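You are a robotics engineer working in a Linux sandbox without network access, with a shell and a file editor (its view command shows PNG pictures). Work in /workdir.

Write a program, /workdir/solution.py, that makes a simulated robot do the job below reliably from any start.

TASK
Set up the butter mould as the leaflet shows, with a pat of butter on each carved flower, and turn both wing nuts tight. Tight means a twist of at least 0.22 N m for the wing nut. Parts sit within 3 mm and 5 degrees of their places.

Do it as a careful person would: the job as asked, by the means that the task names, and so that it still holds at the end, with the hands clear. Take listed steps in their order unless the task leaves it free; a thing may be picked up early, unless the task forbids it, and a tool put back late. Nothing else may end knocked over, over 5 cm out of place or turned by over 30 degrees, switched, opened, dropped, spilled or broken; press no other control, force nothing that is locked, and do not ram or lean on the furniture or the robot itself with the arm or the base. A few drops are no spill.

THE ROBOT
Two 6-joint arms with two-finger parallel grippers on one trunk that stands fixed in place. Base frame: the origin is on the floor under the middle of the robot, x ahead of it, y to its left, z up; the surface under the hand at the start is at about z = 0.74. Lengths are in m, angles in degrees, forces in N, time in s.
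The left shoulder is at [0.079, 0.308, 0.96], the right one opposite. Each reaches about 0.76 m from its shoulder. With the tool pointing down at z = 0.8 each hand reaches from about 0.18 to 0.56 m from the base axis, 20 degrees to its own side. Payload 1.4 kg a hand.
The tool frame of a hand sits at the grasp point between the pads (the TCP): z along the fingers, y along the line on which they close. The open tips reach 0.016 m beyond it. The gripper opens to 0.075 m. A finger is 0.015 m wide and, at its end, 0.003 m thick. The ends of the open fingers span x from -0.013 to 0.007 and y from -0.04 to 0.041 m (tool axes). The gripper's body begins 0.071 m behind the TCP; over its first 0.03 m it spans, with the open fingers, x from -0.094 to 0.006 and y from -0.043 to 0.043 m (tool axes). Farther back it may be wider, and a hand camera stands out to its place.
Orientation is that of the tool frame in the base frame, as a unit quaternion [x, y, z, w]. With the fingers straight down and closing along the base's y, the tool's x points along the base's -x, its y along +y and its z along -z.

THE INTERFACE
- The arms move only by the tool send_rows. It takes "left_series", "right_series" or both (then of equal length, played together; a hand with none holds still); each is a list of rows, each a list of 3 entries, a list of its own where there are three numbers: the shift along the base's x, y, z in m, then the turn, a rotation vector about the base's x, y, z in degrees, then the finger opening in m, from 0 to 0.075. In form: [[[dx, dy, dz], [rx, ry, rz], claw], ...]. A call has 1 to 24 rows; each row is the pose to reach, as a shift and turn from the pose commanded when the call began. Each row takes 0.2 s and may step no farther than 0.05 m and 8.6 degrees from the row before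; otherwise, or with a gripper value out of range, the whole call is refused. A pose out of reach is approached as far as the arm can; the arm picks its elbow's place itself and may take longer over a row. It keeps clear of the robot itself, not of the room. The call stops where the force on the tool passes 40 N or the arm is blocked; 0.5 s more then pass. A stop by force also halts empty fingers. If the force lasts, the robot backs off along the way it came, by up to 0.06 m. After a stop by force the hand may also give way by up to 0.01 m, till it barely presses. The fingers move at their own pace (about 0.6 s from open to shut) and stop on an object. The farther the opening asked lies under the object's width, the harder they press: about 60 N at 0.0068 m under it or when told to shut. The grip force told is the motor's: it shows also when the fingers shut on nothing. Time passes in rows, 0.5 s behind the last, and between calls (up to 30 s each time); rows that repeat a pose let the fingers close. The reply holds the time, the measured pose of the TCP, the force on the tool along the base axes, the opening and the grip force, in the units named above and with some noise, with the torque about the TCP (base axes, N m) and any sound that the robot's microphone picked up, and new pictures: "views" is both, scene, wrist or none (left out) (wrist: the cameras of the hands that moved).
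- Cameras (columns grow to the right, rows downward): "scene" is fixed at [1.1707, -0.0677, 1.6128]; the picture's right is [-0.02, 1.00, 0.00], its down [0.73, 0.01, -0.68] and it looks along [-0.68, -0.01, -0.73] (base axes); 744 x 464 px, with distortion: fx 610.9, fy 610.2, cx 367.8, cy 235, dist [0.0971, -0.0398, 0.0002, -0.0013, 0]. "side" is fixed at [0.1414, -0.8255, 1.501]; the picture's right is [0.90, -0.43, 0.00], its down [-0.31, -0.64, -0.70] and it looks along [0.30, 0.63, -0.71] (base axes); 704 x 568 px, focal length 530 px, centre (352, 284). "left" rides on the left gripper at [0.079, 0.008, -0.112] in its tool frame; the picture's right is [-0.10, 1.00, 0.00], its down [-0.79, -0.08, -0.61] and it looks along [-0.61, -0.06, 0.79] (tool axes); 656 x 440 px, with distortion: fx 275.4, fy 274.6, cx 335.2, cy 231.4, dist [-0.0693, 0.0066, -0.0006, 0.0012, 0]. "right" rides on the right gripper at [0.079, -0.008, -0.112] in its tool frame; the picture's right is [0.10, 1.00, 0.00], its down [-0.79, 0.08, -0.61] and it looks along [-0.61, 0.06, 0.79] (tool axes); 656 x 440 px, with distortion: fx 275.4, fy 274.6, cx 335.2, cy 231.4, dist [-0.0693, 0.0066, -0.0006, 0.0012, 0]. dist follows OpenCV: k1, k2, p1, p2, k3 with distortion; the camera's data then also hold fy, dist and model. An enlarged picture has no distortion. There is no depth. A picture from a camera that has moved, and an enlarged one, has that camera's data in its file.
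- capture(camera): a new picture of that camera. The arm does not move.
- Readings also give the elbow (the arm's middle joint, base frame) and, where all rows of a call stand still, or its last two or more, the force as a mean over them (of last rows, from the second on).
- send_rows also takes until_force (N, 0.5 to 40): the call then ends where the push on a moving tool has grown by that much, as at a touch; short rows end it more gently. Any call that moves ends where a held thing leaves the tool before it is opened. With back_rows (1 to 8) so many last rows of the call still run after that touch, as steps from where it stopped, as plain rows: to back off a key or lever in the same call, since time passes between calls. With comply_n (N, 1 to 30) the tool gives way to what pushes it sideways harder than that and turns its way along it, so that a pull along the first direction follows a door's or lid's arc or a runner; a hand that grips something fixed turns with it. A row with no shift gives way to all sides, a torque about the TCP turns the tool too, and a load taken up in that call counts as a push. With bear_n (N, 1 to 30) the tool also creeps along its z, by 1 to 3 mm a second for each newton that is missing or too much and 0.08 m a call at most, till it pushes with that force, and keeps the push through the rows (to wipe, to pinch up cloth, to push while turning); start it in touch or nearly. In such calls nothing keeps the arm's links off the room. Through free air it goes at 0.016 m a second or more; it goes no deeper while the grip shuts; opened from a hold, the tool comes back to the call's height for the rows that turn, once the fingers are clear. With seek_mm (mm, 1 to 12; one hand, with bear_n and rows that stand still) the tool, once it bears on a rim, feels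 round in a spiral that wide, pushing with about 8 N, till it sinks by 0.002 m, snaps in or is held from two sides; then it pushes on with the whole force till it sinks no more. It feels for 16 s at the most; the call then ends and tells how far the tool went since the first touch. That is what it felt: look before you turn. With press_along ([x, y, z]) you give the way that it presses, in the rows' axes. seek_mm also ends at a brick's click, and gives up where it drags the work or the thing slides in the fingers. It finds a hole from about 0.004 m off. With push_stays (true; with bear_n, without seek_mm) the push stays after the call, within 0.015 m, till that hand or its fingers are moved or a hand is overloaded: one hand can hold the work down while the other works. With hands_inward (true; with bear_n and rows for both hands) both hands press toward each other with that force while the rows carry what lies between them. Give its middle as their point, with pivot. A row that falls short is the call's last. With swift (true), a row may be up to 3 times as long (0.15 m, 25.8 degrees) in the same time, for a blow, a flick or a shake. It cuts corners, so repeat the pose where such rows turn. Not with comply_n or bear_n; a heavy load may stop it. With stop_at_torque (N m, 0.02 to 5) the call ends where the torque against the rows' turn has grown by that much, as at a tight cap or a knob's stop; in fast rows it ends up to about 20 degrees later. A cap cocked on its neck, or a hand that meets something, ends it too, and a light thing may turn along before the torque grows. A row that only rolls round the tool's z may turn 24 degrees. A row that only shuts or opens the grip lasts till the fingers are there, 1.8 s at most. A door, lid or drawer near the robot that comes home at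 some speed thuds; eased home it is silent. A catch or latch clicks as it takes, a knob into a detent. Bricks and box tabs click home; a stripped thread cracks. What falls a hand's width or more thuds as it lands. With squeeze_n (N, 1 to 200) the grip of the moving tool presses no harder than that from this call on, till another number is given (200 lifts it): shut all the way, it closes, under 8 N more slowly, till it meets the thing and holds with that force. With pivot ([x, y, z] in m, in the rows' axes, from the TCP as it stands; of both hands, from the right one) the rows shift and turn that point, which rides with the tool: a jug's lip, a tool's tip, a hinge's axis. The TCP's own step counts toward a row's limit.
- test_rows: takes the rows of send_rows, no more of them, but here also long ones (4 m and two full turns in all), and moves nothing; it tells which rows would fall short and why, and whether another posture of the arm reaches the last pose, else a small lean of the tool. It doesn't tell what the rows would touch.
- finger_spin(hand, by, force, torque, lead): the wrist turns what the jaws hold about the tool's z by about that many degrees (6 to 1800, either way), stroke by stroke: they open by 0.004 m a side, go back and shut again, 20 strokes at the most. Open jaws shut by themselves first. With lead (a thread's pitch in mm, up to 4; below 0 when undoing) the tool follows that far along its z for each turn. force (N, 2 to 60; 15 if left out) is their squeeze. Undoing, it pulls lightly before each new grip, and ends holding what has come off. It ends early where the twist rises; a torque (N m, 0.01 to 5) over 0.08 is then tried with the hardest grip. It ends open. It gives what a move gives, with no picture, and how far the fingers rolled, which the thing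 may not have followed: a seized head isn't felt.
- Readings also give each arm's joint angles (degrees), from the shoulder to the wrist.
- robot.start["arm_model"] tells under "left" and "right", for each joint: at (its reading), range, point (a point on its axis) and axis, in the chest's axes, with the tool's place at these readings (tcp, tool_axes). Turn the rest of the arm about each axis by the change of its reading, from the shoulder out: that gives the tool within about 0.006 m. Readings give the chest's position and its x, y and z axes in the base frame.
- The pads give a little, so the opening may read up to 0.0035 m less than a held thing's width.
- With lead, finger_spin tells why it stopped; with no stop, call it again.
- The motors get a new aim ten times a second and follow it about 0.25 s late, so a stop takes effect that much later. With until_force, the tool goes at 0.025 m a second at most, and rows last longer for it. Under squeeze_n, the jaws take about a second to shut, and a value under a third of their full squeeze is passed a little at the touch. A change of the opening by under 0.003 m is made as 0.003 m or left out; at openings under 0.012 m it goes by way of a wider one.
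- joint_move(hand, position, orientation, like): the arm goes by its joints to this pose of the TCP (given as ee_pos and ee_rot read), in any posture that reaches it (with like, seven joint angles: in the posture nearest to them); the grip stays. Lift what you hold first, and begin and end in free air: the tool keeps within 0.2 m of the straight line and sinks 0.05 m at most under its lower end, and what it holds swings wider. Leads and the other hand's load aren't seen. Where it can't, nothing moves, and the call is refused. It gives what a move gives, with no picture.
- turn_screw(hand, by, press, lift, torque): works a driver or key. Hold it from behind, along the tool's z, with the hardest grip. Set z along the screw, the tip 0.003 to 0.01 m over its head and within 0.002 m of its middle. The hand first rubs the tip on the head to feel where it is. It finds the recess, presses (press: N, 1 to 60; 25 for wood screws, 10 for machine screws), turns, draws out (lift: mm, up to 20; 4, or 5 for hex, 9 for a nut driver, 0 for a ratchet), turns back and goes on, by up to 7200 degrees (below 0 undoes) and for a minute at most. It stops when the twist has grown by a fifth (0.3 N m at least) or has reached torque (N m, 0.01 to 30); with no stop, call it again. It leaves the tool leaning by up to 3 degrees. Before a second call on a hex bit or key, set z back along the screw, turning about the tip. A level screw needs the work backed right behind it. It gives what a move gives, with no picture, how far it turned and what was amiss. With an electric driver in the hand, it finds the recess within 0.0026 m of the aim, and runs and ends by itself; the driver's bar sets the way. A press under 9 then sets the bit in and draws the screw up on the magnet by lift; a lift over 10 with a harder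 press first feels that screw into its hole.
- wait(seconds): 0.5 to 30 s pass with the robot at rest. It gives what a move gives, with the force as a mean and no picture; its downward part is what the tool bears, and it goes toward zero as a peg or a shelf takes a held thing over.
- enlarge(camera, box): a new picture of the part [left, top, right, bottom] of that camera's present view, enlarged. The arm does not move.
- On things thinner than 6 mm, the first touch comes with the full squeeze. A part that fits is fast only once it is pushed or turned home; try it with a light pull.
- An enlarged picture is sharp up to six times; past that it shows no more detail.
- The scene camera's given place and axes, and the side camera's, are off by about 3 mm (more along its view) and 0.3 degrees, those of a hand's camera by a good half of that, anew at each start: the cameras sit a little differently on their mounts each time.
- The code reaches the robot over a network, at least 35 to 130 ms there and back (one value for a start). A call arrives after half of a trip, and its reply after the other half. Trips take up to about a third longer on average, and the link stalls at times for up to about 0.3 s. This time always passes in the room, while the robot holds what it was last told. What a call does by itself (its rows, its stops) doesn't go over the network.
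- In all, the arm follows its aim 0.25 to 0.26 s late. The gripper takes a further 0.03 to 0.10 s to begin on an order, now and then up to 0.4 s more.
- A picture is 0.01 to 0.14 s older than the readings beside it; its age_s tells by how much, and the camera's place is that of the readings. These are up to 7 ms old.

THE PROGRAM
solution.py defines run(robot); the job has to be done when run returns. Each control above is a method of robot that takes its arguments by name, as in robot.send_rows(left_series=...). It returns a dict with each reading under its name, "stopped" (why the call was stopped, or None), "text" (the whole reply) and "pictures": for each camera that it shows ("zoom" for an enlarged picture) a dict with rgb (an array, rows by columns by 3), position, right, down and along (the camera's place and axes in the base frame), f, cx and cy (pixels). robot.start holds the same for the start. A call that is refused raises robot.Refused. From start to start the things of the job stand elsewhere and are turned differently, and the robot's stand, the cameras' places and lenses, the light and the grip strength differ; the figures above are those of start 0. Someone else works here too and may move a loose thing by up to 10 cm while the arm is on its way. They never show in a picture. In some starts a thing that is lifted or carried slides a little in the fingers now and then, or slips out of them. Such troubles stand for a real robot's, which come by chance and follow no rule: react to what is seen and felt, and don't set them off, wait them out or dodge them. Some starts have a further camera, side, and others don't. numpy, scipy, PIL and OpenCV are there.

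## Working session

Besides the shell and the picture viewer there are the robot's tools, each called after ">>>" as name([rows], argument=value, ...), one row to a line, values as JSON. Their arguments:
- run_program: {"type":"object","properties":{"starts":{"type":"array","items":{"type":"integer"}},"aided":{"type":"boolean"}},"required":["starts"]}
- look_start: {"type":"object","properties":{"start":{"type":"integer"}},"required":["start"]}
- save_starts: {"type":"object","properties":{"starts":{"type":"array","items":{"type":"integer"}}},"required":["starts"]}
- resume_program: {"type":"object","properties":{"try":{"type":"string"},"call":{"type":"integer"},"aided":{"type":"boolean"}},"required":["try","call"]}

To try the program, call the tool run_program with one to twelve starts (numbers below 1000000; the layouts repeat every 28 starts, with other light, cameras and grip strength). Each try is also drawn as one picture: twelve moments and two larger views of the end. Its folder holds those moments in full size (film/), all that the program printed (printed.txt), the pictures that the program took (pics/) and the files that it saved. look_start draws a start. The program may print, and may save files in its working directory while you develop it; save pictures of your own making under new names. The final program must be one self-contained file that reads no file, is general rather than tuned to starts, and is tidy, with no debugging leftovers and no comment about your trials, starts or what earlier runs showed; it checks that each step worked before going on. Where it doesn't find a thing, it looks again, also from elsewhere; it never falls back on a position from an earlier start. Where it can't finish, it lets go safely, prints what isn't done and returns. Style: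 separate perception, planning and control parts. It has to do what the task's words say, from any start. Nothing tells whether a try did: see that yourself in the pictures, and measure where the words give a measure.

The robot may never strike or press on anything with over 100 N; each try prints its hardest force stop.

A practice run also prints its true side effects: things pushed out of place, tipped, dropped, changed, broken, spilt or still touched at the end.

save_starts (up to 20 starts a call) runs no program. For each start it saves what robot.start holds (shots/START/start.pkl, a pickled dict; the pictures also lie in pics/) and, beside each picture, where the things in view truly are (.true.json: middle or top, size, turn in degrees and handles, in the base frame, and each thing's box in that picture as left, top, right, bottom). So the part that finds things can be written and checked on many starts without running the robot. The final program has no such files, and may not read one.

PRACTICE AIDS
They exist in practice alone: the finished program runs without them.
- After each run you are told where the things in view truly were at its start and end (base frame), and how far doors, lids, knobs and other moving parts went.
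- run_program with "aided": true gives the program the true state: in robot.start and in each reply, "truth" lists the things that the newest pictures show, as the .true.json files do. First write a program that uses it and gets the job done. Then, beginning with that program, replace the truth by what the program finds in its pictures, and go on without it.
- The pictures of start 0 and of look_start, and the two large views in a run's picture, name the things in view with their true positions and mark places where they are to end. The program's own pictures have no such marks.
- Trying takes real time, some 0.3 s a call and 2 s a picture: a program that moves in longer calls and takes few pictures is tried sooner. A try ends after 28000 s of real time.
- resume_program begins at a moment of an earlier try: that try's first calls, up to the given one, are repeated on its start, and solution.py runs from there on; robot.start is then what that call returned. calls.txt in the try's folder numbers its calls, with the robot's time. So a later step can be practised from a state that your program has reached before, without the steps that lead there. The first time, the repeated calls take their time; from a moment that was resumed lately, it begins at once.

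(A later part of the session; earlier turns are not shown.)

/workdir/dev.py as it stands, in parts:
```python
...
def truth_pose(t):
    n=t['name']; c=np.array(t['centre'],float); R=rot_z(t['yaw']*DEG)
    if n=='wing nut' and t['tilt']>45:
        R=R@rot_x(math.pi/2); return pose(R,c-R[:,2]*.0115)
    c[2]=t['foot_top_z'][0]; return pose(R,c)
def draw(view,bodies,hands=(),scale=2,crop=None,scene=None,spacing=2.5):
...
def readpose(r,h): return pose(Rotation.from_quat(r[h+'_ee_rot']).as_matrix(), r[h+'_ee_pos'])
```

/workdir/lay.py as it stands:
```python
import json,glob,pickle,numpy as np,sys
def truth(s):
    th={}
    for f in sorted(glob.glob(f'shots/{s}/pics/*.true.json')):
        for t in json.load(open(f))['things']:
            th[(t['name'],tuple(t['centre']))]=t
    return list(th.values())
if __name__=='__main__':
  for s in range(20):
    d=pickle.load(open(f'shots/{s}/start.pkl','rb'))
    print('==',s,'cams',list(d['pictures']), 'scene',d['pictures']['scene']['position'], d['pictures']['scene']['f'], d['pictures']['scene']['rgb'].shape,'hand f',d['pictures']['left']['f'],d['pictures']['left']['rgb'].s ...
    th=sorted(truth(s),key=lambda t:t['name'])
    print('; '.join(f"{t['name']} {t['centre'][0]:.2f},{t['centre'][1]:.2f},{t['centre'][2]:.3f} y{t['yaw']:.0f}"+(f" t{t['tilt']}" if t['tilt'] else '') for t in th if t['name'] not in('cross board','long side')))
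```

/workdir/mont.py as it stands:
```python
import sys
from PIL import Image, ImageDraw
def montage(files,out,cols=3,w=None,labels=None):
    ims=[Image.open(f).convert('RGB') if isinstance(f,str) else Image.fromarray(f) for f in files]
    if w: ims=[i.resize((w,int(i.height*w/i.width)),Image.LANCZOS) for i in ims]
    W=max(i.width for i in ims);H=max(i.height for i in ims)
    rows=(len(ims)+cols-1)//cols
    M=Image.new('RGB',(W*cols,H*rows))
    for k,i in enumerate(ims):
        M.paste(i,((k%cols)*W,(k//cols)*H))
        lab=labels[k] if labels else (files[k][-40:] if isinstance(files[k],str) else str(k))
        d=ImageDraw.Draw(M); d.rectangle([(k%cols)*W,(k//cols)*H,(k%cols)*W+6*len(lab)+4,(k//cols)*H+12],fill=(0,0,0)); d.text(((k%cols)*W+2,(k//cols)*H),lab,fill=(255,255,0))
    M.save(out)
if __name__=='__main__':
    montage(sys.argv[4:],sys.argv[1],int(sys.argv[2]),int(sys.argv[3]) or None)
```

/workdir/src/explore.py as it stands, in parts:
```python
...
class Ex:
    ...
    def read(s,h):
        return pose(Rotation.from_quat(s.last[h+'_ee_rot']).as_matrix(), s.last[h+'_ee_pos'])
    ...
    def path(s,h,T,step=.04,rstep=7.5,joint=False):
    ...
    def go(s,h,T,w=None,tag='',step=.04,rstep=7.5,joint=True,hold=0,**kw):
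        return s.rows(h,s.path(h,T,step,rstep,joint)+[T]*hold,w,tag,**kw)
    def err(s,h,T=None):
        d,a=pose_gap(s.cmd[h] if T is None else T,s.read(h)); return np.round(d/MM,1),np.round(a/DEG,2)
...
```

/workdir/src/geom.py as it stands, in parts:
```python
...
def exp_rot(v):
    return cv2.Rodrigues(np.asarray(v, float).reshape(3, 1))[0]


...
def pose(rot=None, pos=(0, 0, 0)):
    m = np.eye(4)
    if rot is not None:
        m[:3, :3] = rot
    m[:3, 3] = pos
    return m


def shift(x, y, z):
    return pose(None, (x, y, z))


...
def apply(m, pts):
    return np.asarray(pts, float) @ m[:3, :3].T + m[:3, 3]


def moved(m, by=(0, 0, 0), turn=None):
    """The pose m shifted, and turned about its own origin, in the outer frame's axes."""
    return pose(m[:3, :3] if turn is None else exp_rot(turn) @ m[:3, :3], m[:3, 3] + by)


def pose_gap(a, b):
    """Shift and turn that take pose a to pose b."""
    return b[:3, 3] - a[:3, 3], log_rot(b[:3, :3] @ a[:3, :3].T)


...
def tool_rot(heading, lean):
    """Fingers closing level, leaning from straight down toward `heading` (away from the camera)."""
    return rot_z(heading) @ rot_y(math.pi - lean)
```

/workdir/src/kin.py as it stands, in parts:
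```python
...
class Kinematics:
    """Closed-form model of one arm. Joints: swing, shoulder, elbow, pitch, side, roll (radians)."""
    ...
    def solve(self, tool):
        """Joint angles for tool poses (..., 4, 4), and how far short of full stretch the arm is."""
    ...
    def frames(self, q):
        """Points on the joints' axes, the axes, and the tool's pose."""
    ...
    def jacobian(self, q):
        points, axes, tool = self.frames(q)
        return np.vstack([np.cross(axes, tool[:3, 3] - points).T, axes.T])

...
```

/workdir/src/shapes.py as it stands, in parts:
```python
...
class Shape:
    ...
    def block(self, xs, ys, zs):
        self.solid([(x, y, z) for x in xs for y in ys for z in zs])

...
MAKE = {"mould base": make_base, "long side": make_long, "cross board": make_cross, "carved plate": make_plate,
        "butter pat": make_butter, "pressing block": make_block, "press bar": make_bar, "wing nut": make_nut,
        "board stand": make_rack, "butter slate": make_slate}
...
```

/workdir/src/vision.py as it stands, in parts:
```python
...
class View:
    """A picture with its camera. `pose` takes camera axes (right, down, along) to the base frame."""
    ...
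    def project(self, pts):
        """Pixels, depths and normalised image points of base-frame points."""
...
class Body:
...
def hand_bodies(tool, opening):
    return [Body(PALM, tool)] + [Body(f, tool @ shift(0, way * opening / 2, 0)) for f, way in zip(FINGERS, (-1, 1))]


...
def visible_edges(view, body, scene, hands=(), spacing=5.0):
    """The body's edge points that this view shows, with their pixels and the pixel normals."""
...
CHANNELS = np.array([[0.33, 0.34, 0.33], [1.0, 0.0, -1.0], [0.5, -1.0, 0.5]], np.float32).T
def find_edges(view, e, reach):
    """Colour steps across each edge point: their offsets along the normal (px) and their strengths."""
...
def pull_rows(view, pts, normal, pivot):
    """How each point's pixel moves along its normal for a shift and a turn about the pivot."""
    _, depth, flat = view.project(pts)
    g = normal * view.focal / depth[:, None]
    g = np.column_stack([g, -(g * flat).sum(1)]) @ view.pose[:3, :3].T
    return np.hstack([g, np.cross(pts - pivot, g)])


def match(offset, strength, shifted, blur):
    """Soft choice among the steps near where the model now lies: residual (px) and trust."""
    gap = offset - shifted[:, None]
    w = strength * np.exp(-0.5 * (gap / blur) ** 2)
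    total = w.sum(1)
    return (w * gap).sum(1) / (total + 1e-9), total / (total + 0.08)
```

View /workdir/v/a.png

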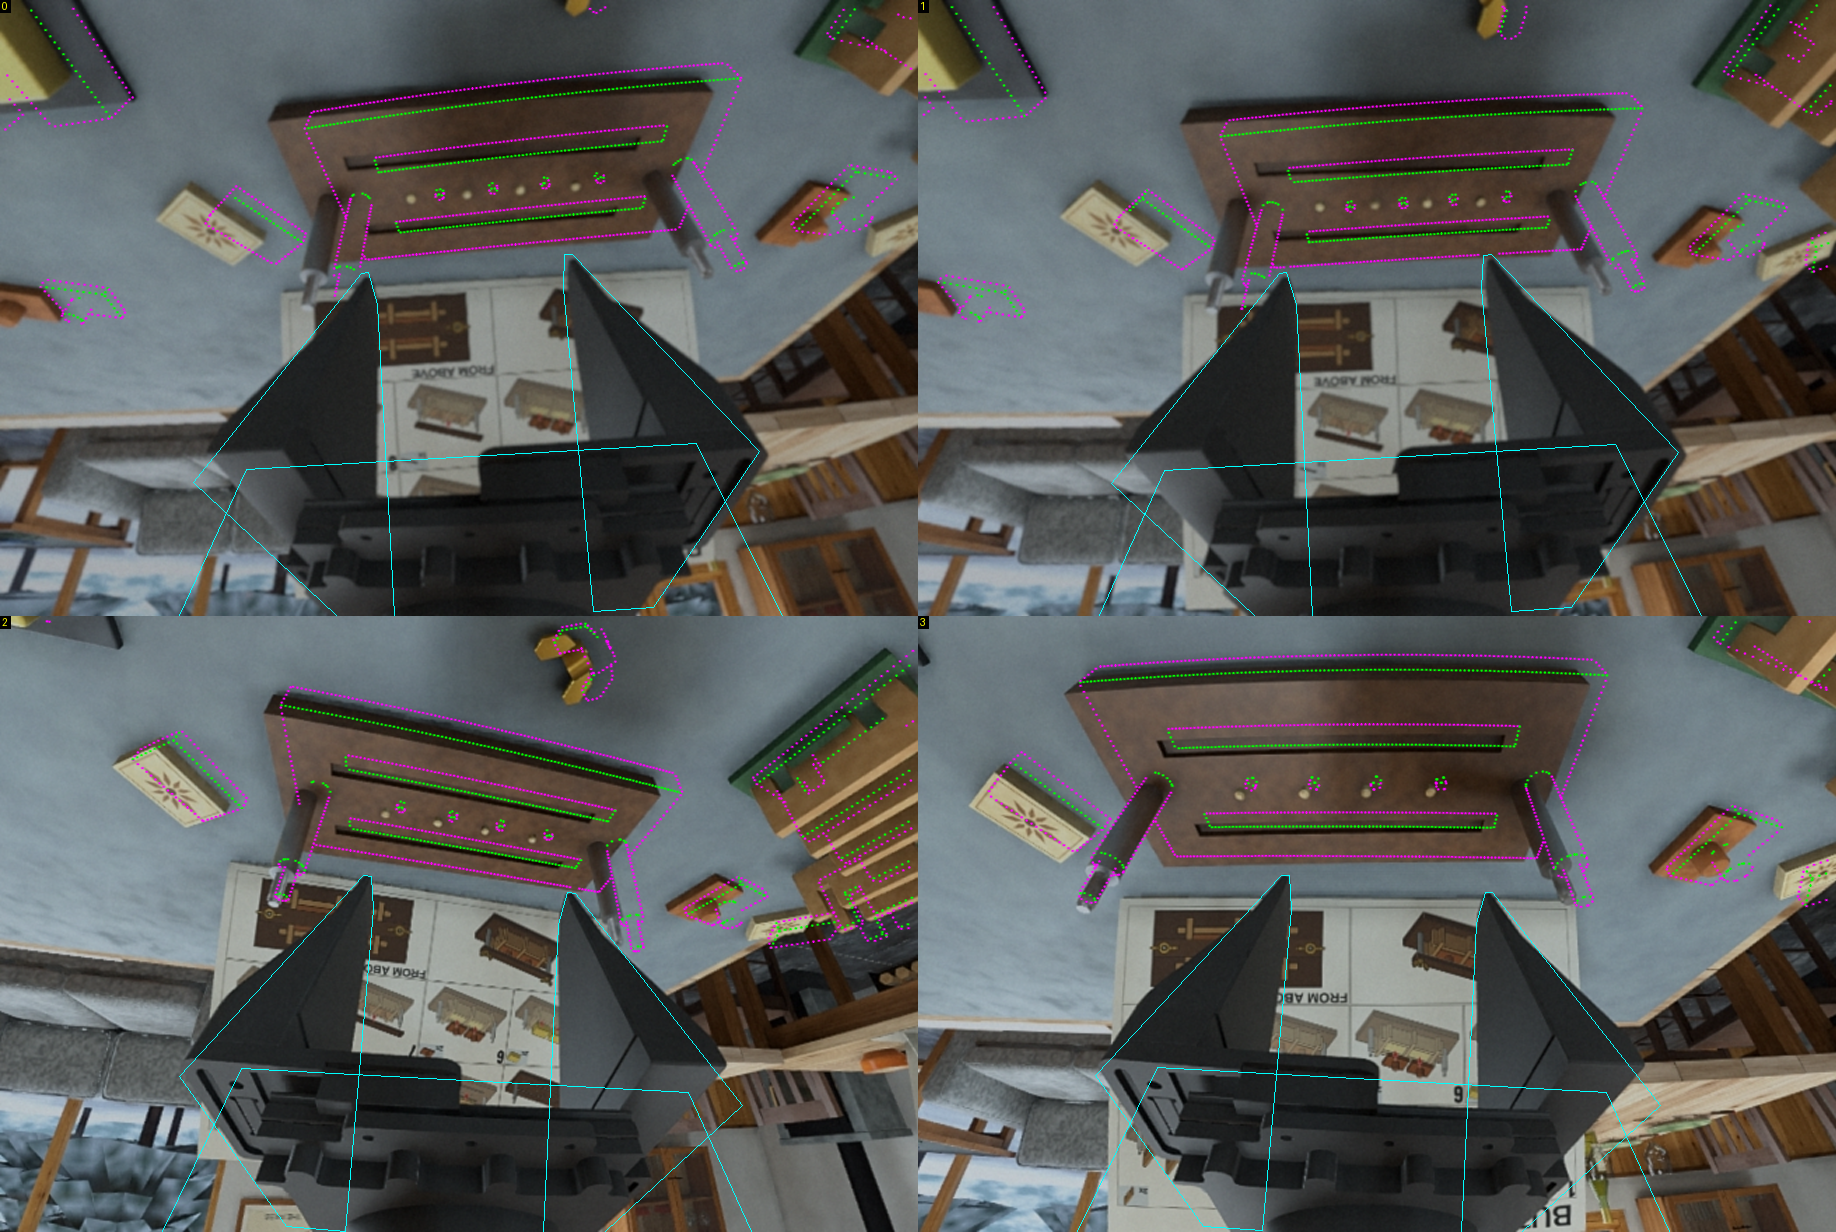

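```bash
cd /workdir/src; cat >> vision.py <<'EOF'


class Free:
    """A view or a body whose pose is to be found, with its prior: a covariance of shift and turn about a pivot."""

    def __init__(self, thing, cov, pivot=None):
        self.thing, self.first, self.cov = thing, thing.pose.copy(), cov + np.eye(6) * 1e-12
        self.pivot = thing.pose[:3, 3].copy() if pivot is None else np.array(pivot)
        self.state = np.zeros(6)
        self.sign = -1 if isinstance(thing, View) else 1

    def set(self, state):
        self.state = state
        self.thing.pose = pose(exp_rot(state[3:]), self.pivot + state[:3]) @ shift(*-self.pivot) @ self.first


def spread(shifts_mm, turns_deg, rot=np.eye(3)):
    """A 6 x 6 covariance from standard deviations along the axes of rot."""
    axes = np.kron(np.eye(2), rot)
    sigma = np.concatenate([np.broadcast_to(shifts_mm, 3) * MM, np.broadcast_to(turns_deg, 3) * DEG])
    return axes @ np.diag(sigma ** 2) @ axes.T


def edge_maps(view, radius):
    """For each of 8 directions, how near each pixel is to an edge of that direction (at half size)."""
    if not hasattr(view, "maps"):
        image = view.smooth @ CHANNELS
        gx, gy = (cv2.Sobel(image, cv2.CV_32F, a, 1 - a, ksize=3) / 4 for a in (1, 0))
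        xx, yy, xy = (gx * gx).sum(2), (gy * gy).sum(2), (gx * gy).sum(2)
        strength = np.sqrt(xx + yy) / (image[..., 0] + 30)
        strength = np.clip((strength - 0.04) / (strength + 0.15), 0, 1)
        angle = np.arctan2(2 * xy, xx - yy)
        pool = np.ones((2, 2), np.uint8)
        view.maps = {0: [cv2.dilate(strength * np.clip(2 * np.cos(angle - k * np.float32(np.pi / 4)) - 1, 0, 1),
                                    pool, anchor=(0, 0))[::2, ::2] for k in range(8)]}
    if radius not in view.maps:
        disc = cv2.getStructuringElement(cv2.MORPH_ELLIPSE, (2 * (radius // 3) + 1,) * 2)
        planes = [cv2.GaussianBlur(cv2.dilate(m, disc), (0, 0), radius / 4) for m in view.maps[0]]
        view.maps[radius] = np.stack([m - 0.6 * cv2.blur(m, (4 * radius + 9,) * 2) for m in planes])
    return view.maps[radius]


def search(views, bodies, free, scene=(), hands=(), tries=1500):
    """Coarse pose by sampling the prior and narrowing down on the samples that lay edges on edges."""
    sets = []
    for view in views:
        found = [(b, visible_edges(view, b, scene, hands, 5.0)) for b in bodies]
        pts = np.vstack([apply(b.pose, e["local"]) for b, e in found])
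        pick = np.linspace(0, len(pts) - 1, min(len(pts), 260)).astype(int)
        pixel, normal, weight = (np.concatenate([e[k] for _, e in found])[pick] for k in ("pixel", "normal", "weight"))
        rows = [pull_rows(view, pts[pick], np.tile(a, (len(pick), 1)), free.pivot) * free.sign for a in np.eye(2)]
        bins = np.round(np.arctan2(normal[:, 1], normal[:, 0]) * 8 / np.pi).astype(int) % 8
        sets.append((view, pixel, rows, bins, weight))
    count = sum(s[4].sum() for s in sets)
    if count < 6:
        return
    rng = np.random.default_rng(0)
    root = np.linalg.cholesky(free.cov)
    reach = max(np.sqrt(np.median(((r @ root) ** 2).sum(1))) for s in sets for r in s[2] if len(r))
    draws, width = rng.normal(size=(tries, 6)) * 1.2, 0.45
    draws[0] = 0
    while True:
        radius = next((r for r in (2, 4, 8) if r >= reach * width * 0.9), 14)
        steps, score = draws @ root.T, -0.004 * (draws ** 2).sum(1)
        for view, pixel, rows, bins, weight in sets:
            maps = edge_maps(view, radius)
            u, v = (np.clip((pixel[:, k] + steps @ rows[k].T + 0.5) / 2, 0, maps.shape[2 - k] - 1).astype(int)
                    for k in (0, 1))
            score += maps[bins, v, u] @ weight / count
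        best = draws[np.argsort(-score)[:30]]
        if reach * width < 1.0:
            break
        draws = np.vstack([best, np.repeat(best, 20, 0) + rng.normal(size=(600, 6)) * width])
        width *= 0.62
    free.set(free.state + root @ best[0])


def fit(views, bodies, frees, scene=(), hands=(), blurs=(3.0, 1.6, 1.0), spacing=5.0):
    """Moves the free poses till the bodies' edges lie on the pictures' edges. Returns the posterior covariance."""
    slot = {id(f.thing): slice(6 * i, 6 * i + 6) for i, f in enumerate(frees)}
    by_id = {id(f.thing): f for f in frees}
    prior = np.zeros((6 * len(frees),) * 2)
    for f in frees:
        prior[slot[id(f.thing)], slot[id(f.thing)]] = np.linalg.inv(f.cov)
    info = prior
    for blur in blurs:
        sets = []
        for view in views:
            for body in bodies:
                e = visible_edges(view, body, scene, hands, spacing)
                if len(e["pixel"]):
                    sets.append((view, body, e, *find_edges(view, e, int(3 * blur) + 1)))
        for _ in range(4):
            info, pull = prior.copy(), -prior @ np.concatenate([f.state for f in frees])
            for view, body, e, offset, strength in sets:
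                pts = apply(body.pose, e["local"])
                shifted = ((view.project(pts)[0] - e["pixel"]) * e["normal"]).sum(1)
                residual, trust = match(offset, strength, shifted, blur)
                rows = np.zeros((len(pts), len(pull)))
                for key in (id(view), id(body)):
                    if key in slot:
                        f = by_id[key]
                        rows[:, slot[key]] = f.sign * pull_rows(view, pts, e["normal"], f.pivot + f.state[:3])
                w = trust * e["weight"] / (blur * 1.2) ** 2
                info += rows.T @ (rows * w[:, None])
                pull += rows.T @ (w * residual)
            step = np.linalg.solve(info, pull)
            for f in frees:
                f.set(f.state + step[slot[id(f.thing)]])
    return np.linalg.inv(info)


def support(view, body, scene=(), hands=()):
    """The share of the body's visible outline that lies on an edge in the picture, and how many points that is of."""
    e = visible_edges(view, body, scene, hands, 3.0)
    weight = e["weight"] * np.where(e["rim"], 1, 0.3)
    if weight.sum() < 1:
        return 0.0, 0.0
    offset, strength = find_edges(view, e, 3)
    hit = np.minimum((strength * np.exp(-0.5 * (offset / 1.0) ** 2)).max(1) / 0.3, 1)
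    return float(hit @ weight / weight.sum()), float(weight.sum())
EOF
cd ..; cat > t_fit.py <<'EOF'
from dev import *
from lay import truth
log=pickle.load(open('runs/005_start3/log.pkl','rb'))
d=pickle.load(open('shots/3/start.pkl','rb'))
K={h:Kinematics(d['arm_model'][h],np.array(d['chest position'])) for h in('left','right')}
SH={k:f() for k,f in MAKE.items()}
bodies=[Body(SH[t['name']],truth_pose(t)) for t in truth(3) if t['name'] in SH]
base=[b for b in bodies if b.shape.name=='base']
ims=[];out=[]
for e in [e for e in log if e['tag']=='view']:
    h=e['hand']; v=View(e['pictures'][h]); T=readpose(e,h); mount=inv(T)@v.pose
    hands=hand_bodies(T,.075)
    f=Free(v,spread(8,3),T[:3,3]); t=time.time()
    search([v],bodies,f,bodies,hands); t1=time.time()
    hands=hand_bodies(v.pose@inv(mount),.075)
    cov=fit([v],base,[f],bodies,hands); t2=time.time()
    hands=hand_bodies(v.pose@inv(mount),.075)
    q=K[h].solve(T)[0]; q2=K[h].solve(v.pose@inv(mount))[0]
    print(h,np.round(q/DEG),'dp',f.state[:3]/MM,'dr',T[:3,:3].T@f.state[3:]/DEG,'dq',(q2-q)/DEG,'%.2f %d'%support(v,base[0],bodies,hands),'%.2f %.2f'%(t1-t,t2-t1))
    out.append((h,T,v.pose@inv(mount),v,cov))
    ims.append(draw(v,bodies,scale=1.4))
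print(np.sqrt(np.diag(cov))*1000)
pickle.dump(out,open('/tmp/o.pkl','wb'))
montage(ims[::8],'v/a.png',2)
EOF
python3 t_fit.py
```

```text
left [-46.  51.  29.  87.  13. -46.] dp [ 5.33  5.44 -8.55] dr [-4.36  0.1  -3.55] dq [ 0.17  5.24 -7.93  6.09  2.77 -4.25] 0.86 554 0.11 0.02
left [-31.  56.  25.  88. -12.  48.] dp [-2.71  8.84 -6.66] dr [ 0.58  3.49 -4.88] dq [ 0.25  4.01 -6.23  5.17  2.07 -4.05] 0.93 403 0.10 0.01
left [-33.  55.  30.  89.  -9.  51.] dp [-0.51 10.15 -5.92] dr [ 0.96  3.48 -4.91] dq [ 0.53  4.3  -6.53  5.33  1.96 -3.98] 0.92 476 0.10 0.01
left [-30.  29.  70.  60.  -5.  12.] dp [ 1.35  7.09 -7.71] dr [-0.64  3.55 -4.32] dq [ 0.82  3.11 -3.56  3.89  1.02 -3.28] 0.88 425 0.09 0.01
left [-35.  57.  25.  90. -15.  61.] dp [-0.64 11.67 -7.4 ] dr [ 1.07  3.47 -5.24] dq [ 0.44  3.92 -5.85  4.83  2.35 -4.14] 0.92 385 0.09 0.01
left [-23.  29.  65.  72. -14.  46.] dp [-1.82  6.47 -6.83] dr [ 0.74  3.32 -4.81] dq [ 0.31  2.7  -2.84  3.2   1.7  -3.82] 0.94 374 0.10 0.01
left [-36.  50.  32.  92.  -2.  18.] dp [ 1.38  8.52 -2.51] dr [-0.66  3.86 -4.34] dq [ 0.69  5.14 -8.48  6.86  1.69 -3.59] 0.91 383 0.10 0.01
left [-31.  48.  42.  83.  -9.  52.] dp [-1.59  8.14 -5.83] dr [ 1.02  3.44 -4.68] dq [ 0.27  3.34 -4.53  4.22  1.98 -4.  ] 0.93 464 0.09 0.01
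left [-46.  51.  29.  88.  12. -49.] dp [ 6.67  6.65 -7.86] dr [-4.37 -0.13 -3.75] dq [ 0.37  5.16 -7.9   6.08  2.78 -4.2 ] 0.85 544 0.09 0.01
left [-32.  40.  52.  76.  -4.  18.] dp [ 0.63  8.12 -4.19] dr [-0.48  3.79 -4.3 ] dq [ 0.72  3.49 -4.98  5.02  1.41 -3.39] 0.91 387 0.10 0.01
left [-32.  47.  40.  79. -16.  49.] dp [-1.68  8.19 -7.28] dr [ 0.77  3.58 -4.95] dq [ 0.23  3.36 -4.71  4.49  2.07 -3.93] 0.94 405 0.12 0.01
left [-43.  32.  69.  60.  11. -27.] dp [ 3.81 11.04 -8.42] dr [-2.86  1.34 -3.35] dq [ 1.03  1.35 -0.49  1.53  1.55 -2.87] 0.83 524 0.10 0.02
left [-35.  55.  25.  93.   8. -44.] dp [ 1.54  6.58 -8.7 ] dr [-4.02  0.44 -3.79] dq [ 0.14  4.   -5.53  4.72  2.48 -4.14] 0.78 581 0.14 0.02
left [-49.  58.  21.  94.  16. -69.] dp [ 7.32  6.19 -8.97] dr [-4.23 -1.57 -3.51] dq [  0.24   9.07 -15.63  10.14   2.85  -4.38] 0.79 481 0.12 0.02
left [-31.  35.  65.  61. -12.  31.] dp [-0.15  8.34 -8.28] dr [ 0.17  3.64 -4.61] dq [ 0.62  2.93 -3.4   3.91  1.46 -3.34] 0.87 407 0.11 0.01
left [-32.  55.  29.  96.   3. -94.] dp [ 5.85 10.95 -7.53] dr [-1.96 -2.25 -4.28] dq [ 0.71  2.1  -2.47  2.52  2.04 -3.73] 0.91 415 0.13 0.01
right [ 40.  23.  77.  60. -11.  28.] dp [-5.69 -1.78  0.73] dr [-3.49  0.21 -0.54] dq [-0.96 -2.5   3.51 -2.59  3.54 -1.69] 0.84 502 0.13 0.02
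right [ 26.  37.  49.  86.  11. -56.] dp [-1.4   0.41 -0.38] dr [-0.61 -3.03 -0.75] dq [-0.97 -1.71  2.91 -2.14  3.02 -1.48] 0.92 388 0.18 0.01
right [ 44.  31.  71.  60. -22.  50.] dp [-5.84  0.62 -1.15] dr [-2.22  1.3   0.07] dq [-0.34 -1.7   2.82 -2.14  2.54 -0.59] 0.84 552 0.14 0.02
right [ 49.   9. 104.  35. -15.  23.] dp [-7.76 -3.47  0.31] dr [-3.25 -0.07 -0.6 ] dq [-0.77 -2.7   3.36 -2.15  3.39 -1.59] 0.89 494 0.17 0.01
right [ 47.  27.  74.  65. -27.  61.] dp [-7.02  5.39 -1.04] dr [-1.28  1.89  0.1 ] dq [ 0.31 -0.43  0.57 -0.21  2.2   0.35] 0.90 483 0.13 0.02
right [ 31.  21.  90.  40.  11. -18.] dp [-4.41 -2.52  3.05] dr [-2.43 -1.71 -1.  ] dq [-1.15 -1.67  2.06 -1.    3.43 -1.83] 0.91 499 0.15 0.02
right [29. 52. 33. 95. -2. 88.] dp [-2.78  3.53  2.67] dr [-1.44  1.9  -0.07] dq [-0.15 -2.37  4.02 -3.01  1.96 -0.25] 0.97 453 0.14 0.02
right [ 26.  41.  43.  88.   5. -32.] dp [-0.79  0.12 -0.18] dr [-2.32 -2.35 -0.55] dq [-1.1  -1.23  2.06 -1.45  3.37 -1.56] 0.94 367 0.13 0.01
right [ 39.  52.  34.  81. -11.  40.] dp [-4.97  0.76 -1.12] dr [-2.39  0.1   0.01] dq [-0.2  -3.45  6.64 -4.7   1.94 -0.43] 0.88 635 0.14 0.02
right [ 28.  24.  77.  62.   8. -23.] dp [-1.74 -1.16  1.35] dr [-2.64 -2.15 -0.78] dq [-1.36 -1.26  1.7  -1.14  3.69 -1.95] 0.92 468 0.14 0.02
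right [35. 36. 61. 70. -5. 21.] dp [-3.73 -2.64 -0.35] dr [-3.52 -0.48 -0.44] dq [-1.15 -2.74  4.66 -3.67  3.39 -1.66] 0.93 522 0.14 0.02
right [ 53.  31.  66.  73. -25.  69.] dp [-5.42  6.3  -3.78] dr [-0.71  1.97  0.36] dq [ 0.26  0.47 -0.11 -0.19  2.05  0.65] 0.86 413 0.14 0.02
right [ 56.  46.  45.  81. -30.  74.] dp [-4.99  4.14 -5.03] dr [-0.51  2.24  0.39] dq [-0.03  0.19  0.42 -0.5   2.3   0.41] 0.92 415 0.13 0.02
right [ 39.  20.  80.  62. -14.  37.] dp [-6.23  2.95  1.07] dr [-2.4   0.72 -0.12] dq [-0.07 -1.51  1.84 -1.25  2.36 -0.39] 0.77 461 0.15 0.01
right [ 37.  10. 106.  29.  -3.   4.] dp [-5.7  -2.51  2.13] dr [-3.3  -0.92 -0.9 ] dq [-1.28 -2.12  2.44 -1.43  4.   -1.96] 0.88 504 0.16 0.02
right [ 38.  48.  41.  87. -14.  75.] dp [-3.15  3.12 -0.84] dr [-1.35  1.85  0.2 ] dq [-0.24 -1.37  2.68 -2.22  2.15 -0.23] 0.93 485 0.14 0.02
[0.36 0.36 0.34 2.14 2.8  1.48]
```

```bash
cd /workdir; cat > t_err.py <<'EOF'
from dev import *
out=pickle.load(open('/tmp/o.pkl','rb'))
d=pickle.load(open('shots/3/start.pkl','rb'))
K={h:Kinematics(d['arm_model'][h],np.array(d['chest position'])) for h in('left','right')}
def grav(k,q):
    P,A,T=k.frames(q)
    ms=[(1.3,(P[1]+P[2])/2,2),(1.0,(P[2]+P[3])/2,3),(.45,(P[3]+P[4])/2,4),(.4,P[4],5),(.65,apply(T,[-.04,0,-.1]),6)]
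    return np.array([sum(m*np.cross(c-P[j],[0,0,-9.81])@A[j] for m,c,n in ms if n>j) for j in range(6)])
for hand in('left','right'):
    k=K[hand]; rows=[o for o in out if o[0]==hand]
    for name in ('off','off+tool','off+grav','off+tool+grav','off+tool+grav+lash','all+base', 'all+base+sin'):
        A=[];b=[];qp=None
        for h,T,Tt,v,cov in rows:
            q=k.solve(T)[0]; J=k.jacobian(q); g=grav(k,q)
            cols=[J*3*DEG]
            if 'tool' in name or 'all' in name: cols.append(np.kron(np.eye(2),T[:3,:3])*np.array([.003]*3+[2*DEG]*3))
            if 'grav' in name or 'all' in name: cols.append(J*g*np.array([0,.2,.3,1,2,2])*DEG)
            if 'lash' in name or 'all' in name: cols.append(J*(np.sign(q-qp) if qp is not None else 0)*.5*DEG)
            if 'base' in name: 
                r=T[:3,3]-k.foot; cols.append(np.block([[np.eye(3)*.003,np.cross(np.eye(3),r).T*.01],[np.zeros((3,3)),np.eye(3)*.01]]))
            if 'sin' in name: cols.append(J*np.sin(q)*DEG);cols.append(J*np.cos(q)*DEG)
            qp=q
            A.append(np.hstack(cols)); b.append(np.concatenate(pose_gap(T,Tt)))
        A=np.vstack(A); b=np.concatenate(b); w=np.tile([1/.0007]*3+[1/(.25*DEG)]*3,len(rows))
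        x=np.linalg.solve((A.T*w*w)@A+np.eye(A.shape[1]),(A.T*w*w)@b)
        r=(b-A@x).reshape(-1,6)
        print(hand,name,r[:,:3].std(0)/MM,r[:,3:].std(0)/DEG)
        if name in('off+tool+grav+lash','off'): print(x.reshape(-1,6))
EOF
python3 t_err.py
```

```text
left off [1.35 1.96 1.54] [0.4  0.41 0.28]
[[ 0.14  0.82 -0.95  1.04  0.71 -1.28]]
left off+tool [0.95 1.67 1.61] [0.43 0.33 0.28]
left off+grav [0.92 1.81 1.25] [0.44 0.31 0.27]
left off+tool+grav [0.86 1.52 1.3 ] [0.4  0.27 0.27]
left off+tool+grav+lash [0.78 1.27 1.27] [0.38 0.28 0.23]
[[ 0.12  1.42 -0.87  0.62  0.76 -0.94]
 [-0.48 -0.21 -2.68  0.08  0.07 -0.52]
 [ 0.   -0.59  0.43  0.08 -2.45 -0.  ]
 [-0.3   0.11  0.22  0.11 -0.13 -0.15]]
left all+base [0.8  1.19 1.03] [0.33 0.29 0.2 ]
left all+base+sin [0.82 1.08 0.95] [0.32 0.29 0.2 ]
right off [1.27 3.14 2.1 ] [0.44 0.35 0.48]
[[-0.18 -0.51  0.83 -0.66  0.92 -0.32]]
right off+tool [1.1  1.77 1.45] [0.29 0.34 0.46]
right off+grav [1.11 2.51 1.03] [0.58 0.46 0.53]
right off+tool+grav [0.97 1.78 0.86] [0.3  0.32 0.48]
right off+tool+grav+lash [0.91 1.46 0.85] [0.34 0.34 0.36]
[[-0.27 -0.48  0.63 -0.53  0.93 -0.28]
 [ 0.86 -0.11 -1.7  -0.17 -0.41 -0.13]
 [ 0.    0.65 -0.46  0.69  1.34  0.  ]
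 [-0.23 -0.3  -0.39 -0.23  0.1   0.5 ]]
right all+base [0.85 1.47 0.71] [0.33 0.29 0.33]
right all+base+sin [0.76 1.4  0.72] [0.35 0.27 0.27]
```

```bash
cd /workdir; cat > solution.py <<'EOF'
import sys; sys.path.insert(0,'/workdir/src')
from explore import *
np.set_printoptions(precision=1,suppress=True,linewidth=150)
def run(robot):
    e=Ex(robot); h='left'; k=e.k[h]
    def show(tag,T=None):
        T=e.cmd[h] if T is None else T
        dq=(k.solve(e.read(h))[0]-k.solve(T)[0])/DEG
        print('%-7s %5.1f'%(tag,e.last['clock']),e.err(h,T)[0],np.array2string(dq,precision=2),np.array(e.last[h+'_force']))
    A=pose(tool_rot(-.6,.4),[.47,.1,.93])
    e.go(h,A); show('go')
    for i in range(6): e.last=robot.wait(seconds=.5); show('wait')
    e.last=robot.wait(seconds=3); show('wait3')
    for i in range(5): e.rows(h,[A]); show('hold1')
    for i in range(3): e.rows(h,[A]*8); show('hold8')
    rng=np.random.default_rng(0)
    for t in range(3):
        B=moved(A,rng.uniform(-.02,.02,3)); e.go(h,B,step=.01); show('go')
        for i in range(4):
            d,a=pose_gap(e.read(h),B); e.rows(h,[moved(e.cmd[h],d*.7,a*.7)]); show('corr',B)
    for t in range(3):
        B=moved(A,rng.uniform(-.02,.02,3)+[0,0,.02]); e.go(h,B,step=.01); show('go')
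        for i in range(5):
            e.go(h,moved(e.cmd[h],[0,0,-.005]),step=.00101,joint=False); show('down')
    for t in range(4):
        B=moved(A,rng.uniform(-.02,.02,3)); e.go(h,B,step=.01); show('go')
        q=k.solve(B)[0]
        e.rows(h,[k.frames(q+(-1)**(i//2)*np.ones(6)*.8*DEG*(1-(i//2)/7))[2] for i in range(14)]+[B]); show('dith')
        e.last=robot.wait(seconds=1); show('wait')
    for t in range(2):
        B=moved(A,rng.uniform(-.02,.02,3)+[0,0,.02]); e.go(h,B,step=.01); show('go')
        for i in range(4):
            e.go(h,moved(e.cmd[h],[0,0,-.005]),step=.01,joint=False,until_force=20); show('until')
EOF
```

```text
(no output)
```

>>> run_program(starts=[3], aided=true)

```text
start 3: the program ran to its end; ended at 97 s after 71 calls; force stops 0; side effects: none; picture: runs/006_start3/film.png
truly, at the start (base frame, m): mould base middle [0.481, -0.015, 0.8], turned -87.0 degrees; long side middle [0.375, 0.405, 0.776], turned -9.0 degrees; long side middle [0.367, 0.355, 0.776], turned -9.0 degrees; cross board middle [0.36, 0.306, 0.773], turned -9.0 degrees; cross board middle [0.352, 0.256, 0.773], turned -9.0 degrees; cross board middle [0.345, 0.207, 0.773], turned -9.0 degrees; carved plate middle [0.542, 0.42, 0.746], turned -51.0 degrees; butter pat middle [0.366, -0.286, 0.762], turned -1.0 degrees; pressing block middle [0.528, 0.28, 0.756], turned -10.0 degrees; carved plate middle [0.518, -0.24, 0.746], turned 33.0 degrees; butter pat middle [0.365, -0.372, 0.762], turned -1.0 degrees; pressing block middle [0.595, -0.492, 0.756], turned -109.0 degrees; press bar middle [0.259, -0.282, 0.747], turned -98.0 degrees; wing nut middle [0.358, 0.015, 0.749], turned 55.0 degrees; wing nut middle [0.284, 0.021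, 0.749], turned -166.0 degrees; board stand middle [0.36, 0.306, 0.75], turned -99.0 degrees
truly, at the end (base frame, m): mould base middle [0.481, -0.015, 0.8], turned -87.0 degrees; long side middle [0.375, 0.405, 0.776], turned -9.0 degrees; long side middle [0.367, 0.355, 0.776], turned -9.0 degrees; cross board middle [0.36, 0.306, 0.773], turned -9.0 degrees; cross board middle [0.352, 0.256, 0.773], turned -9.0 degrees; cross board middle [0.345, 0.207, 0.773], turned -9.0 degrees; carved plate middle [0.542, 0.42, 0.746], turned -51.0 degrees; butter pat middle [0.366, -0.286, 0.762], turned -1.0 degrees; pressing block middle [0.528, 0.28, 0.756], turned -10.0 degrees; carved plate middle [0.518, -0.24, 0.746], turned 33.0 degrees; butter pat middle [0.365, -0.372, 0.762], turned -1.0 degrees; pressing block middle [0.595, -0.492, 0.756], turned -109.0 degrees; press bar middle [0.259, -0.282, 0.747], turned -98.0 degrees; wing nut middle [0.358, 0.015, 0.749], turned 55.0 degrees; wing nut middle [0.284, 0.021, 0.749], turned -166.0 degrees; leaflet middle [0.7, -0.006, 0.873], turned -89.0 degrees
 -0.4  0.5]
down     54.2 [-0.1 -0.1 -0.4] [-0.01  0.09 -0.07  0.07 -0.08  0.14] [ 1.6 -0.6  0.5]
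go       55.7 [-0.3  0.5 -2.4] [-0.07  0.26  0.09  0.02  0.3  -0.09] [ 5.1 -3.3  0.3]
down     57.3 [-0.1 -0.  -1.2] [-0.13  0.23 -0.13  0.14  0.34 -0.14] [ 0.9 -0.4  0.4]
down     58.9 [-0.1  0.5 -1.5] [-0.06  0.19  0.    0.06  0.32 -0.09] [-3.   1.1 -1.4]
down     60.5 [ 0.2  0.1 -0.3] [-0.06  0.16 -0.2   0.17  0.2   0.  ] [ 0.   0.  -0.1]
down     62.0 [-0.1  0.1  0.2] [-0.08  0.08 -0.2   0.25  0.21 -0.01] [-0.1  0.1 -0.6]
down     63.6 [ 0.8 -0.1  2.7] [-0.06 -0.12 -0.41  0.29  0.26 -0.08] [ 2.1 -2.9  2.4]
go       64.8 [-1.1  0.6  1.1] [ 0.01 -0.34  0.28  0.04 -0.06  0.16] [-1.4  1.6 -0.5]
dith     68.4 [ 0.5 -0.3  0.3] [-0.04  0.12 -0.24  0.12  0.07  0.13] [ 0.1 -0.9 -0.1]
wait     69.9 [ 0.5 -0.3  0.2] [-0.04  0.12 -0.22  0.1   0.07  0.13] [-0.6 -0.1  1.1]
go       71.1 [ 0.4 -0.6 -3.6] [-0.12  0.45  0.1  -0.32  0.22 -0.16] [-0.3 -0.4 -0.6]
dith     74.7 [-0.3  0.2  0.8] [ 0.07 -0.03 -0.15  0.25 -0.19  0.09] [-1.2  0.   0.2]
wait     76.2 [-0.3  0.2  0.7] [ 0.07 -0.03 -0.13  0.23 -0.19  0.09] [0.6 0.6 0.3]
go       77.4 [0.1 2.4 1.3] [ 0.33 -0.4   0.35 -0.09 -0.26  0.33] [-5.9  2.8 -2.1]
dith     81.0 [-0.1 -0.3  0.7] [-0.08  0.01 -0.17  0.16  0.08  0.1 ] [-2.4  1.3 -0.4]
wait     82.6 [-0.1 -0.3  0.8] [-0.08  0.01 -0.19  0.18  0.08  0.1 ] [-0.6  0.7  0. ]
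go       83.7 [-1.  -0.1  0.6] [-0.14 -0.12  0.02  0.2   0.2   0.07] [-5.9  0.8 -0.8]
dith     87.5 [ 0.5 -1.5  1.8] [-0.15  0.11 -0.55  0.3   0.01  0.01] [ 4.1 -1.7  2.1]
wait     89.1 [ 0.3 -0.6  0.6] [-0.05  0.09 -0.27  0.15 -0.02 -0.  ] [-0.2  0.  -0.5]
go       90.1 [ 0.3  1.1 -3.6] [ 0.23  0.53 -0.12  0.14 -0.34  0.31] [ 1.9 -1.   1.4]
until    90.8 [-0.4  0.1 -3.4] [ 0.07  0.37  0.11 -0.05 -0.26  0.16] [ 1.9 -0.6 -0.2]
until    91.6 [-0.3  0.4 -1.7] [ 0.11  0.34 -0.23  0.32 -0.27  0.2 ] [ 1.9 -0.8 -0.3]
until    92.4 [-0.   0.2 -1.4] [ 0.09  0.17  0.01 -0.01 -0.22  0.11] [ 1.1 -1.   0.5]
until    93.2 [-0.3  0.6 -0.9] [ 0.13  0.3  -0.35  0.49 -0.28  0.22] [-1.7  1.  -1.6]
go       94.4 [-1.2 -0.6 -4.3] [-0.09  0.39  0.26 -0.11 -0.08 -0.07] [-2.6  1.7 -1.6]
until    95.1 [-0.4 -1.1 -1.6] [-0.13  0.26 -0.08  0.02  0.01 -0.21] [ 1.8 -1.7  0. ]
until    95.9 [-0.2 -1.4  0.1] [-0.15  0.32 -0.56  0.43  0.02 -0.24] [ 1.2 -0.2  0.7]
until    96.7 [-0.6 -0.9 -1.2] [-0.11  0.2  -0.07  0.07  0.   -0.2 ] [ 0.8 -1.1  0. ]
until    97.5 [-0.7 -0.9  0.1] [-0.12  0.15 -0.29  0.34  0.   -0.21] [ 1.3 -0.8  0.7]
```

```bash
cd /workdir; cat $(ls -d runs/* | tail -1)/printed.txt | sed 's/  */ /g' | head -66
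```

```text
go 1.8 [-0.8 -0.2 1.6] [-0.16 -0.41 0.3 -0.13 0.3 -0.17] [-4.5 0.9 -1.5]
wait 2.9 [-1. -0.4 1.6] [-0.2 -0.43 0.34 -0.14 0.31 -0.2 ] [-1.8 0.7 -0.6]
wait 4.0 [-0.9 -0.4 1.6] [-0.19 -0.41 0.3 -0.13 0.31 -0.19] [-1.6 0.9 -0.6]
wait 5.0 [-0.9 -0.4 1.6] [-0.19 -0.41 0.3 -0.13 0.31 -0.19] [-0.8 0. 0. ]
wait 6.1 [-0.9 -0.4 1.7] [-0.19 -0.41 0.28 -0.11 0.31 -0.19] [-2. 0. 0.6]
wait 7.1 [-0.9 -0.4 1.7] [-0.19 -0.41 0.28 -0.11 0.31 -0.19] [-1.5 1.1 -0.6]
wait 8.2 [-0.8 -0.4 1.7] [-0.18 -0.39 0.25 -0.1 0.31 -0.19] [-1.5 -0.4 -0.5]
wait3 11.8 [-0.8 -0.3 1.7] [-0.17 -0.4 0.27 -0.1 0.31 -0.18] [-0.9 0.4 -0.5]
hold1 12.5 [-0.7 -0.3 1.7] [-0.17 -0.38 0.23 -0.09 0.3 -0.17] [-2.1 -0.1 -0.2]
hold1 13.3 [-0.7 -0.3 1.7] [-0.17 -0.38 0.23 -0.09 0.3 -0.17] [-0.9 -0.4 0.3]
hold1 14.1 [-0.7 -0.3 1.7] [-0.17 -0.38 0.23 -0.09 0.3 -0.17] [-1.5 0.9 -0.1]
hold1 14.9 [-0.7 -0.3 1.7] [-0.17 -0.38 0.23 -0.09 0.3 -0.17] [-1.1 0.6 0. ]
hold1 15.6 [-0.7 -0.3 1.7] [-0.17 -0.38 0.23 -0.09 0.3 -0.17] [-0.3 -0.2 -0.6]
hold8 17.8 [-0.6 -0.3 1.7] [-0.16 -0.36 0.2 -0.08 0.3 -0.17] [-1. 0.2 -0.3]
hold8 20.0 [-0.6 -0.3 1.7] [-0.16 -0.36 0.2 -0.08 0.3 -0.17] [-0.2 0.2 -0.5]
hold8 22.2 [-0.6 -0.2 1.7] [-0.15 -0.37 0.22 -0.08 0.3 -0.16] [-0.6 -0.2 0.1]
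go 23.4 [-0.6 -0.5 2.4] [-0.1 -0.4 0.15 -0.01 0.01 0.09] [-1.4 0.6 -0.8]
corr 24.1 [0.4 0.4 1.6] [ 0.07 -0.24 0.08 -0.08 -0.03 0.11] [-1.4 0.4 0.4]
corr 24.9 [-0.3 -0.2 -0.1] [-0.04 -0.28 0.52 -0.5 0.02 0.01] [0.5 0.4 0.4]
corr 25.7 [-0.6 0.5 -1.5] [ 0.01 0.08 0.18 -0.05 0.08 -0.17] [-1.3 -0.2 -0.7]
corr 26.4 [ 0.6 -0.2 -0.4] [ 0.04 0.25 -0.31 0.14 -0.02 -0.17] [-1.2 1.1 -0.3]
go 28.0 [ 0.7 -0.5 -2. ] [-0.05 0.33 -0.03 -0.2 0.08 0.02] [ 3.2 -1.8 1.6]
corr 28.8 [-0.1 0.3 -1.2] [ 0.01 0.2 -0.05 0.09 0.05 0.04] [ 2.6 -2.3 -0.2]
corr 29.6 [-0.4 -0.3 -0.3] [-0.05 0.04 0. 0.04 -0.04 0. ] [ 0.1 0.4 -0.4]
corr 30.4 [-0.4 -0.3 -0.4] [-0.05 0.04 0.02 0.02 -0.04 0. ] [ 1.4 -0.1 0. ]
corr 31.1 [-0.1 0.1 -0.7] [ 0.02 0.07 0.05 -0.03 -0.07 0.06] [ 0.1 -1.4 -0.3]
go 32.3 [-2. -0.4 0.7] [-0.14 -0.44 0.52 -0.13 0.02 -0.09] [-6.1 2.3 -1. ]
corr 33.1 [ 0.3 -0.4 1. ] [-0.03 -0.16 0.09 -0.19 0.02 -0.09] [-1.6 0.5 -0.4]
corr 33.9 [ 0.8 -0.4 0.2] [-0.07 0.34 -0.58 0.36 0.23 -0.12] [-3.1 2. -1.4]
corr 34.6 [ 0.8 -0.4 0.3] [-0.03 0.21 -0.39 0.17 0.11 -0.1 ] [-1.6 1. 0.1]
corr 35.4 [ 0.1 0. -1.7] [ 0.02 0.03 0.36 -0.42 -0.05 0.06] [ 4.9 -2.8 0.7]
go 36.4 [ 0.5 -0.3 1.3] [-0.1 -0.23 0.14 -0.26 0.28 -0.12] [-2.7 0.6 0.5]
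down 38.0 [ 0.7 -0.4 2.6] [-0.11 -0.2 -0.21 0.05 0.28 -0.12] [-0.4 -0.1 0.7]
down 39.6 [ 0.1 -0.8 3.3] [-0.18 -0.2 -0.39 0.35 0.28 -0.08] [3.6 0. 1.5]
down 41.1 [ 0.3 -0.1 2.4] [-0.09 -0.22 -0.16 0.13 0.26 -0.1 ] [1.3 0. 0.5]
down 42.7 [ 0.5 -0.3 2.5] [-0.1 -0.27 -0.07 -0.01 0.28 -0.12] [ 0.9 -0.1 0.2]
down 44.3 [1. 0.2 3.2] [-0.02 -0.24 -0.28 0.17 0.25 -0.04] [-0.2 -0.2 0.4]
go 46.3 [0.3 0.5 0.4] [ 0.11 -0.3 0.44 -0.41 -0.15 0.12] [-2.8 2.2 -2.2]
down 47.9 [0.4 1.2 1.5] [ 0.21 -0.07 -0.22 0.25 -0.23 0.21] [ 3.4 -1.9 1.7]
down 49.4 [-0.1 0.6 0.4] [ 0.07 0.01 -0.13 0.21 -0.11 0.22] [-2. 1.2 -0.1]
down 51.0 [ 0. 0.2 -0.1] [ 0.03 0.08 -0.13 0.14 -0.09 0.18] [1.5 0.2 0.8]
down 52.6 [ 0.3 -0.1 0.1] [ 0.06 0.17 -0.31 0.21 -0.21 0.18] [ 1.2 -0.4 0.5]
down 54.2 [-0.1 -0.1 -0.4] [-0.01 0.09 -0.07 0.07 -0.08 0.14] [ 1.6 -0.6 0.5]
go 55.7 [-0.3 0.5 -2.4] [-0.07 0.26 0.09 0.02 0.3 -0.09] [ 5.1 -3.3 0.3]
down 57.3 [-0.1 -0. -1.2] [-0.13 0.23 -0.13 0.14 0.34 -0.14] [ 0.9 -0.4 0.4]
down 58.9 [-0.1 0.5 -1.5] [-0.06 0.19 0. 0.06 0.32 -0.09] [-3. 1.1 -1.4]
down 60.5 [ 0.2 0.1 -0.3] [-0.06 0.16 -0.2 0.17 0.2 0. ] [ 0. 0. -0.1]
down 62.0 [-0.1 0.1 0.2] [-0.08 0.08 -0.2 0.25 0.21 -0.01] [-0.1 0.1 -0.6]
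down 63.6 [ 0.8 -0.1 2.7] [-0.06 -0.12 -0.41 0.29 0.26 -0.08] [ 2.1 -2.9 2.4]
go 64.8 [-1.1 0.6 1.1] [ 0.01 -0.34 0.28 0.04 -0.06 0.16] [-1.4 1.6 -0.5]
dith 68.4 [ 0.5 -0.3 0.3] [-0.04 0.12 -0.24 0.12 0.07 0.13] [ 0.1 -0.9 -0.1]
wait 69.9 [ 0.5 -0.3 0.2] [-0.04 0.12 -0.22 0.1 0.07 0.13] [-0.6 -0.1 1.1]
go 71.1 [ 0.4 -0.6 -3.6] [-0.12 0.45 0.1 -0.32 0.22 -0.16] [-0.3 -0.4 -0.6]
dith 74.7 [-0.3 0.2 0.8] [ 0.07 -0.03 -0.15 0.25 -0.19 0.09] [-1.2 0. 0.2]
wait 76.2 [-0.3 0.2 0.7] [ 0.07 -0.03 -0.13 0.23 -0.19 0.09] [0.6 0.6 0.3]
go 77.4 [0.1 2.4 1.3] [ 0.33 -0.4 0.35 -0.09 -0.26 0.33] [-5.9 2.8 -2.1]
dith 81.0 [-0.1 -0.3 0.7] [-0.08 0.01 -0.17 0.16 0.08 0.1 ] [-2.4 1.3 -0.4]
wait 82.6 [-0.1 -0.3 0.8] [-0.08 0.01 -0.19 0.18 0.08 0.1 ] [-0.6 0.7 0. ]
go 83.7 [-1. -0.1 0.6] [-0.14 -0.12 0.02 0.2 0.2 0.07] [-5.9 0.8 -0.8]
dith 87.5 [ 0.5 -1.5 1.8] [-0.15 0.11 -0.55 0.3 0.01 0.01] [ 4.1 -1.7 2.1]
wait 89.1 [ 0.3 -0.6 0.6] [-0.05 0.09 -0.27 0.15 -0.02 -0. ] [-0.2 0. -0.5]
go 90.1 [ 0.3 1.1 -3.6] [ 0.23 0.53 -0.12 0.14 -0.34 0.31] [ 1.9 -1. 1.4]
until 90.8 [-0.4 0.1 -3.4] [ 0.07 0.37 0.11 -0.05 -0.26 0.16] [ 1.9 -0.6 -0.2]
until 91.6 [-0.3 0.4 -1.7] [ 0.11 0.34 -0.23 0.32 -0.27 0.2 ] [ 1.9 -0.8 -0.3]
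until 92.4 [-0. 0.2 -1.4] [ 0.09 0.17 0.01 -0.01 -0.22 0.11] [ 1.1 -1. 0.5]
until 93.2 [-0.3 0.6 -0.9] [ 0.13 0.3 -0.35 0.49 -0.28 0.22] [-1.7 1. -1.6]
```

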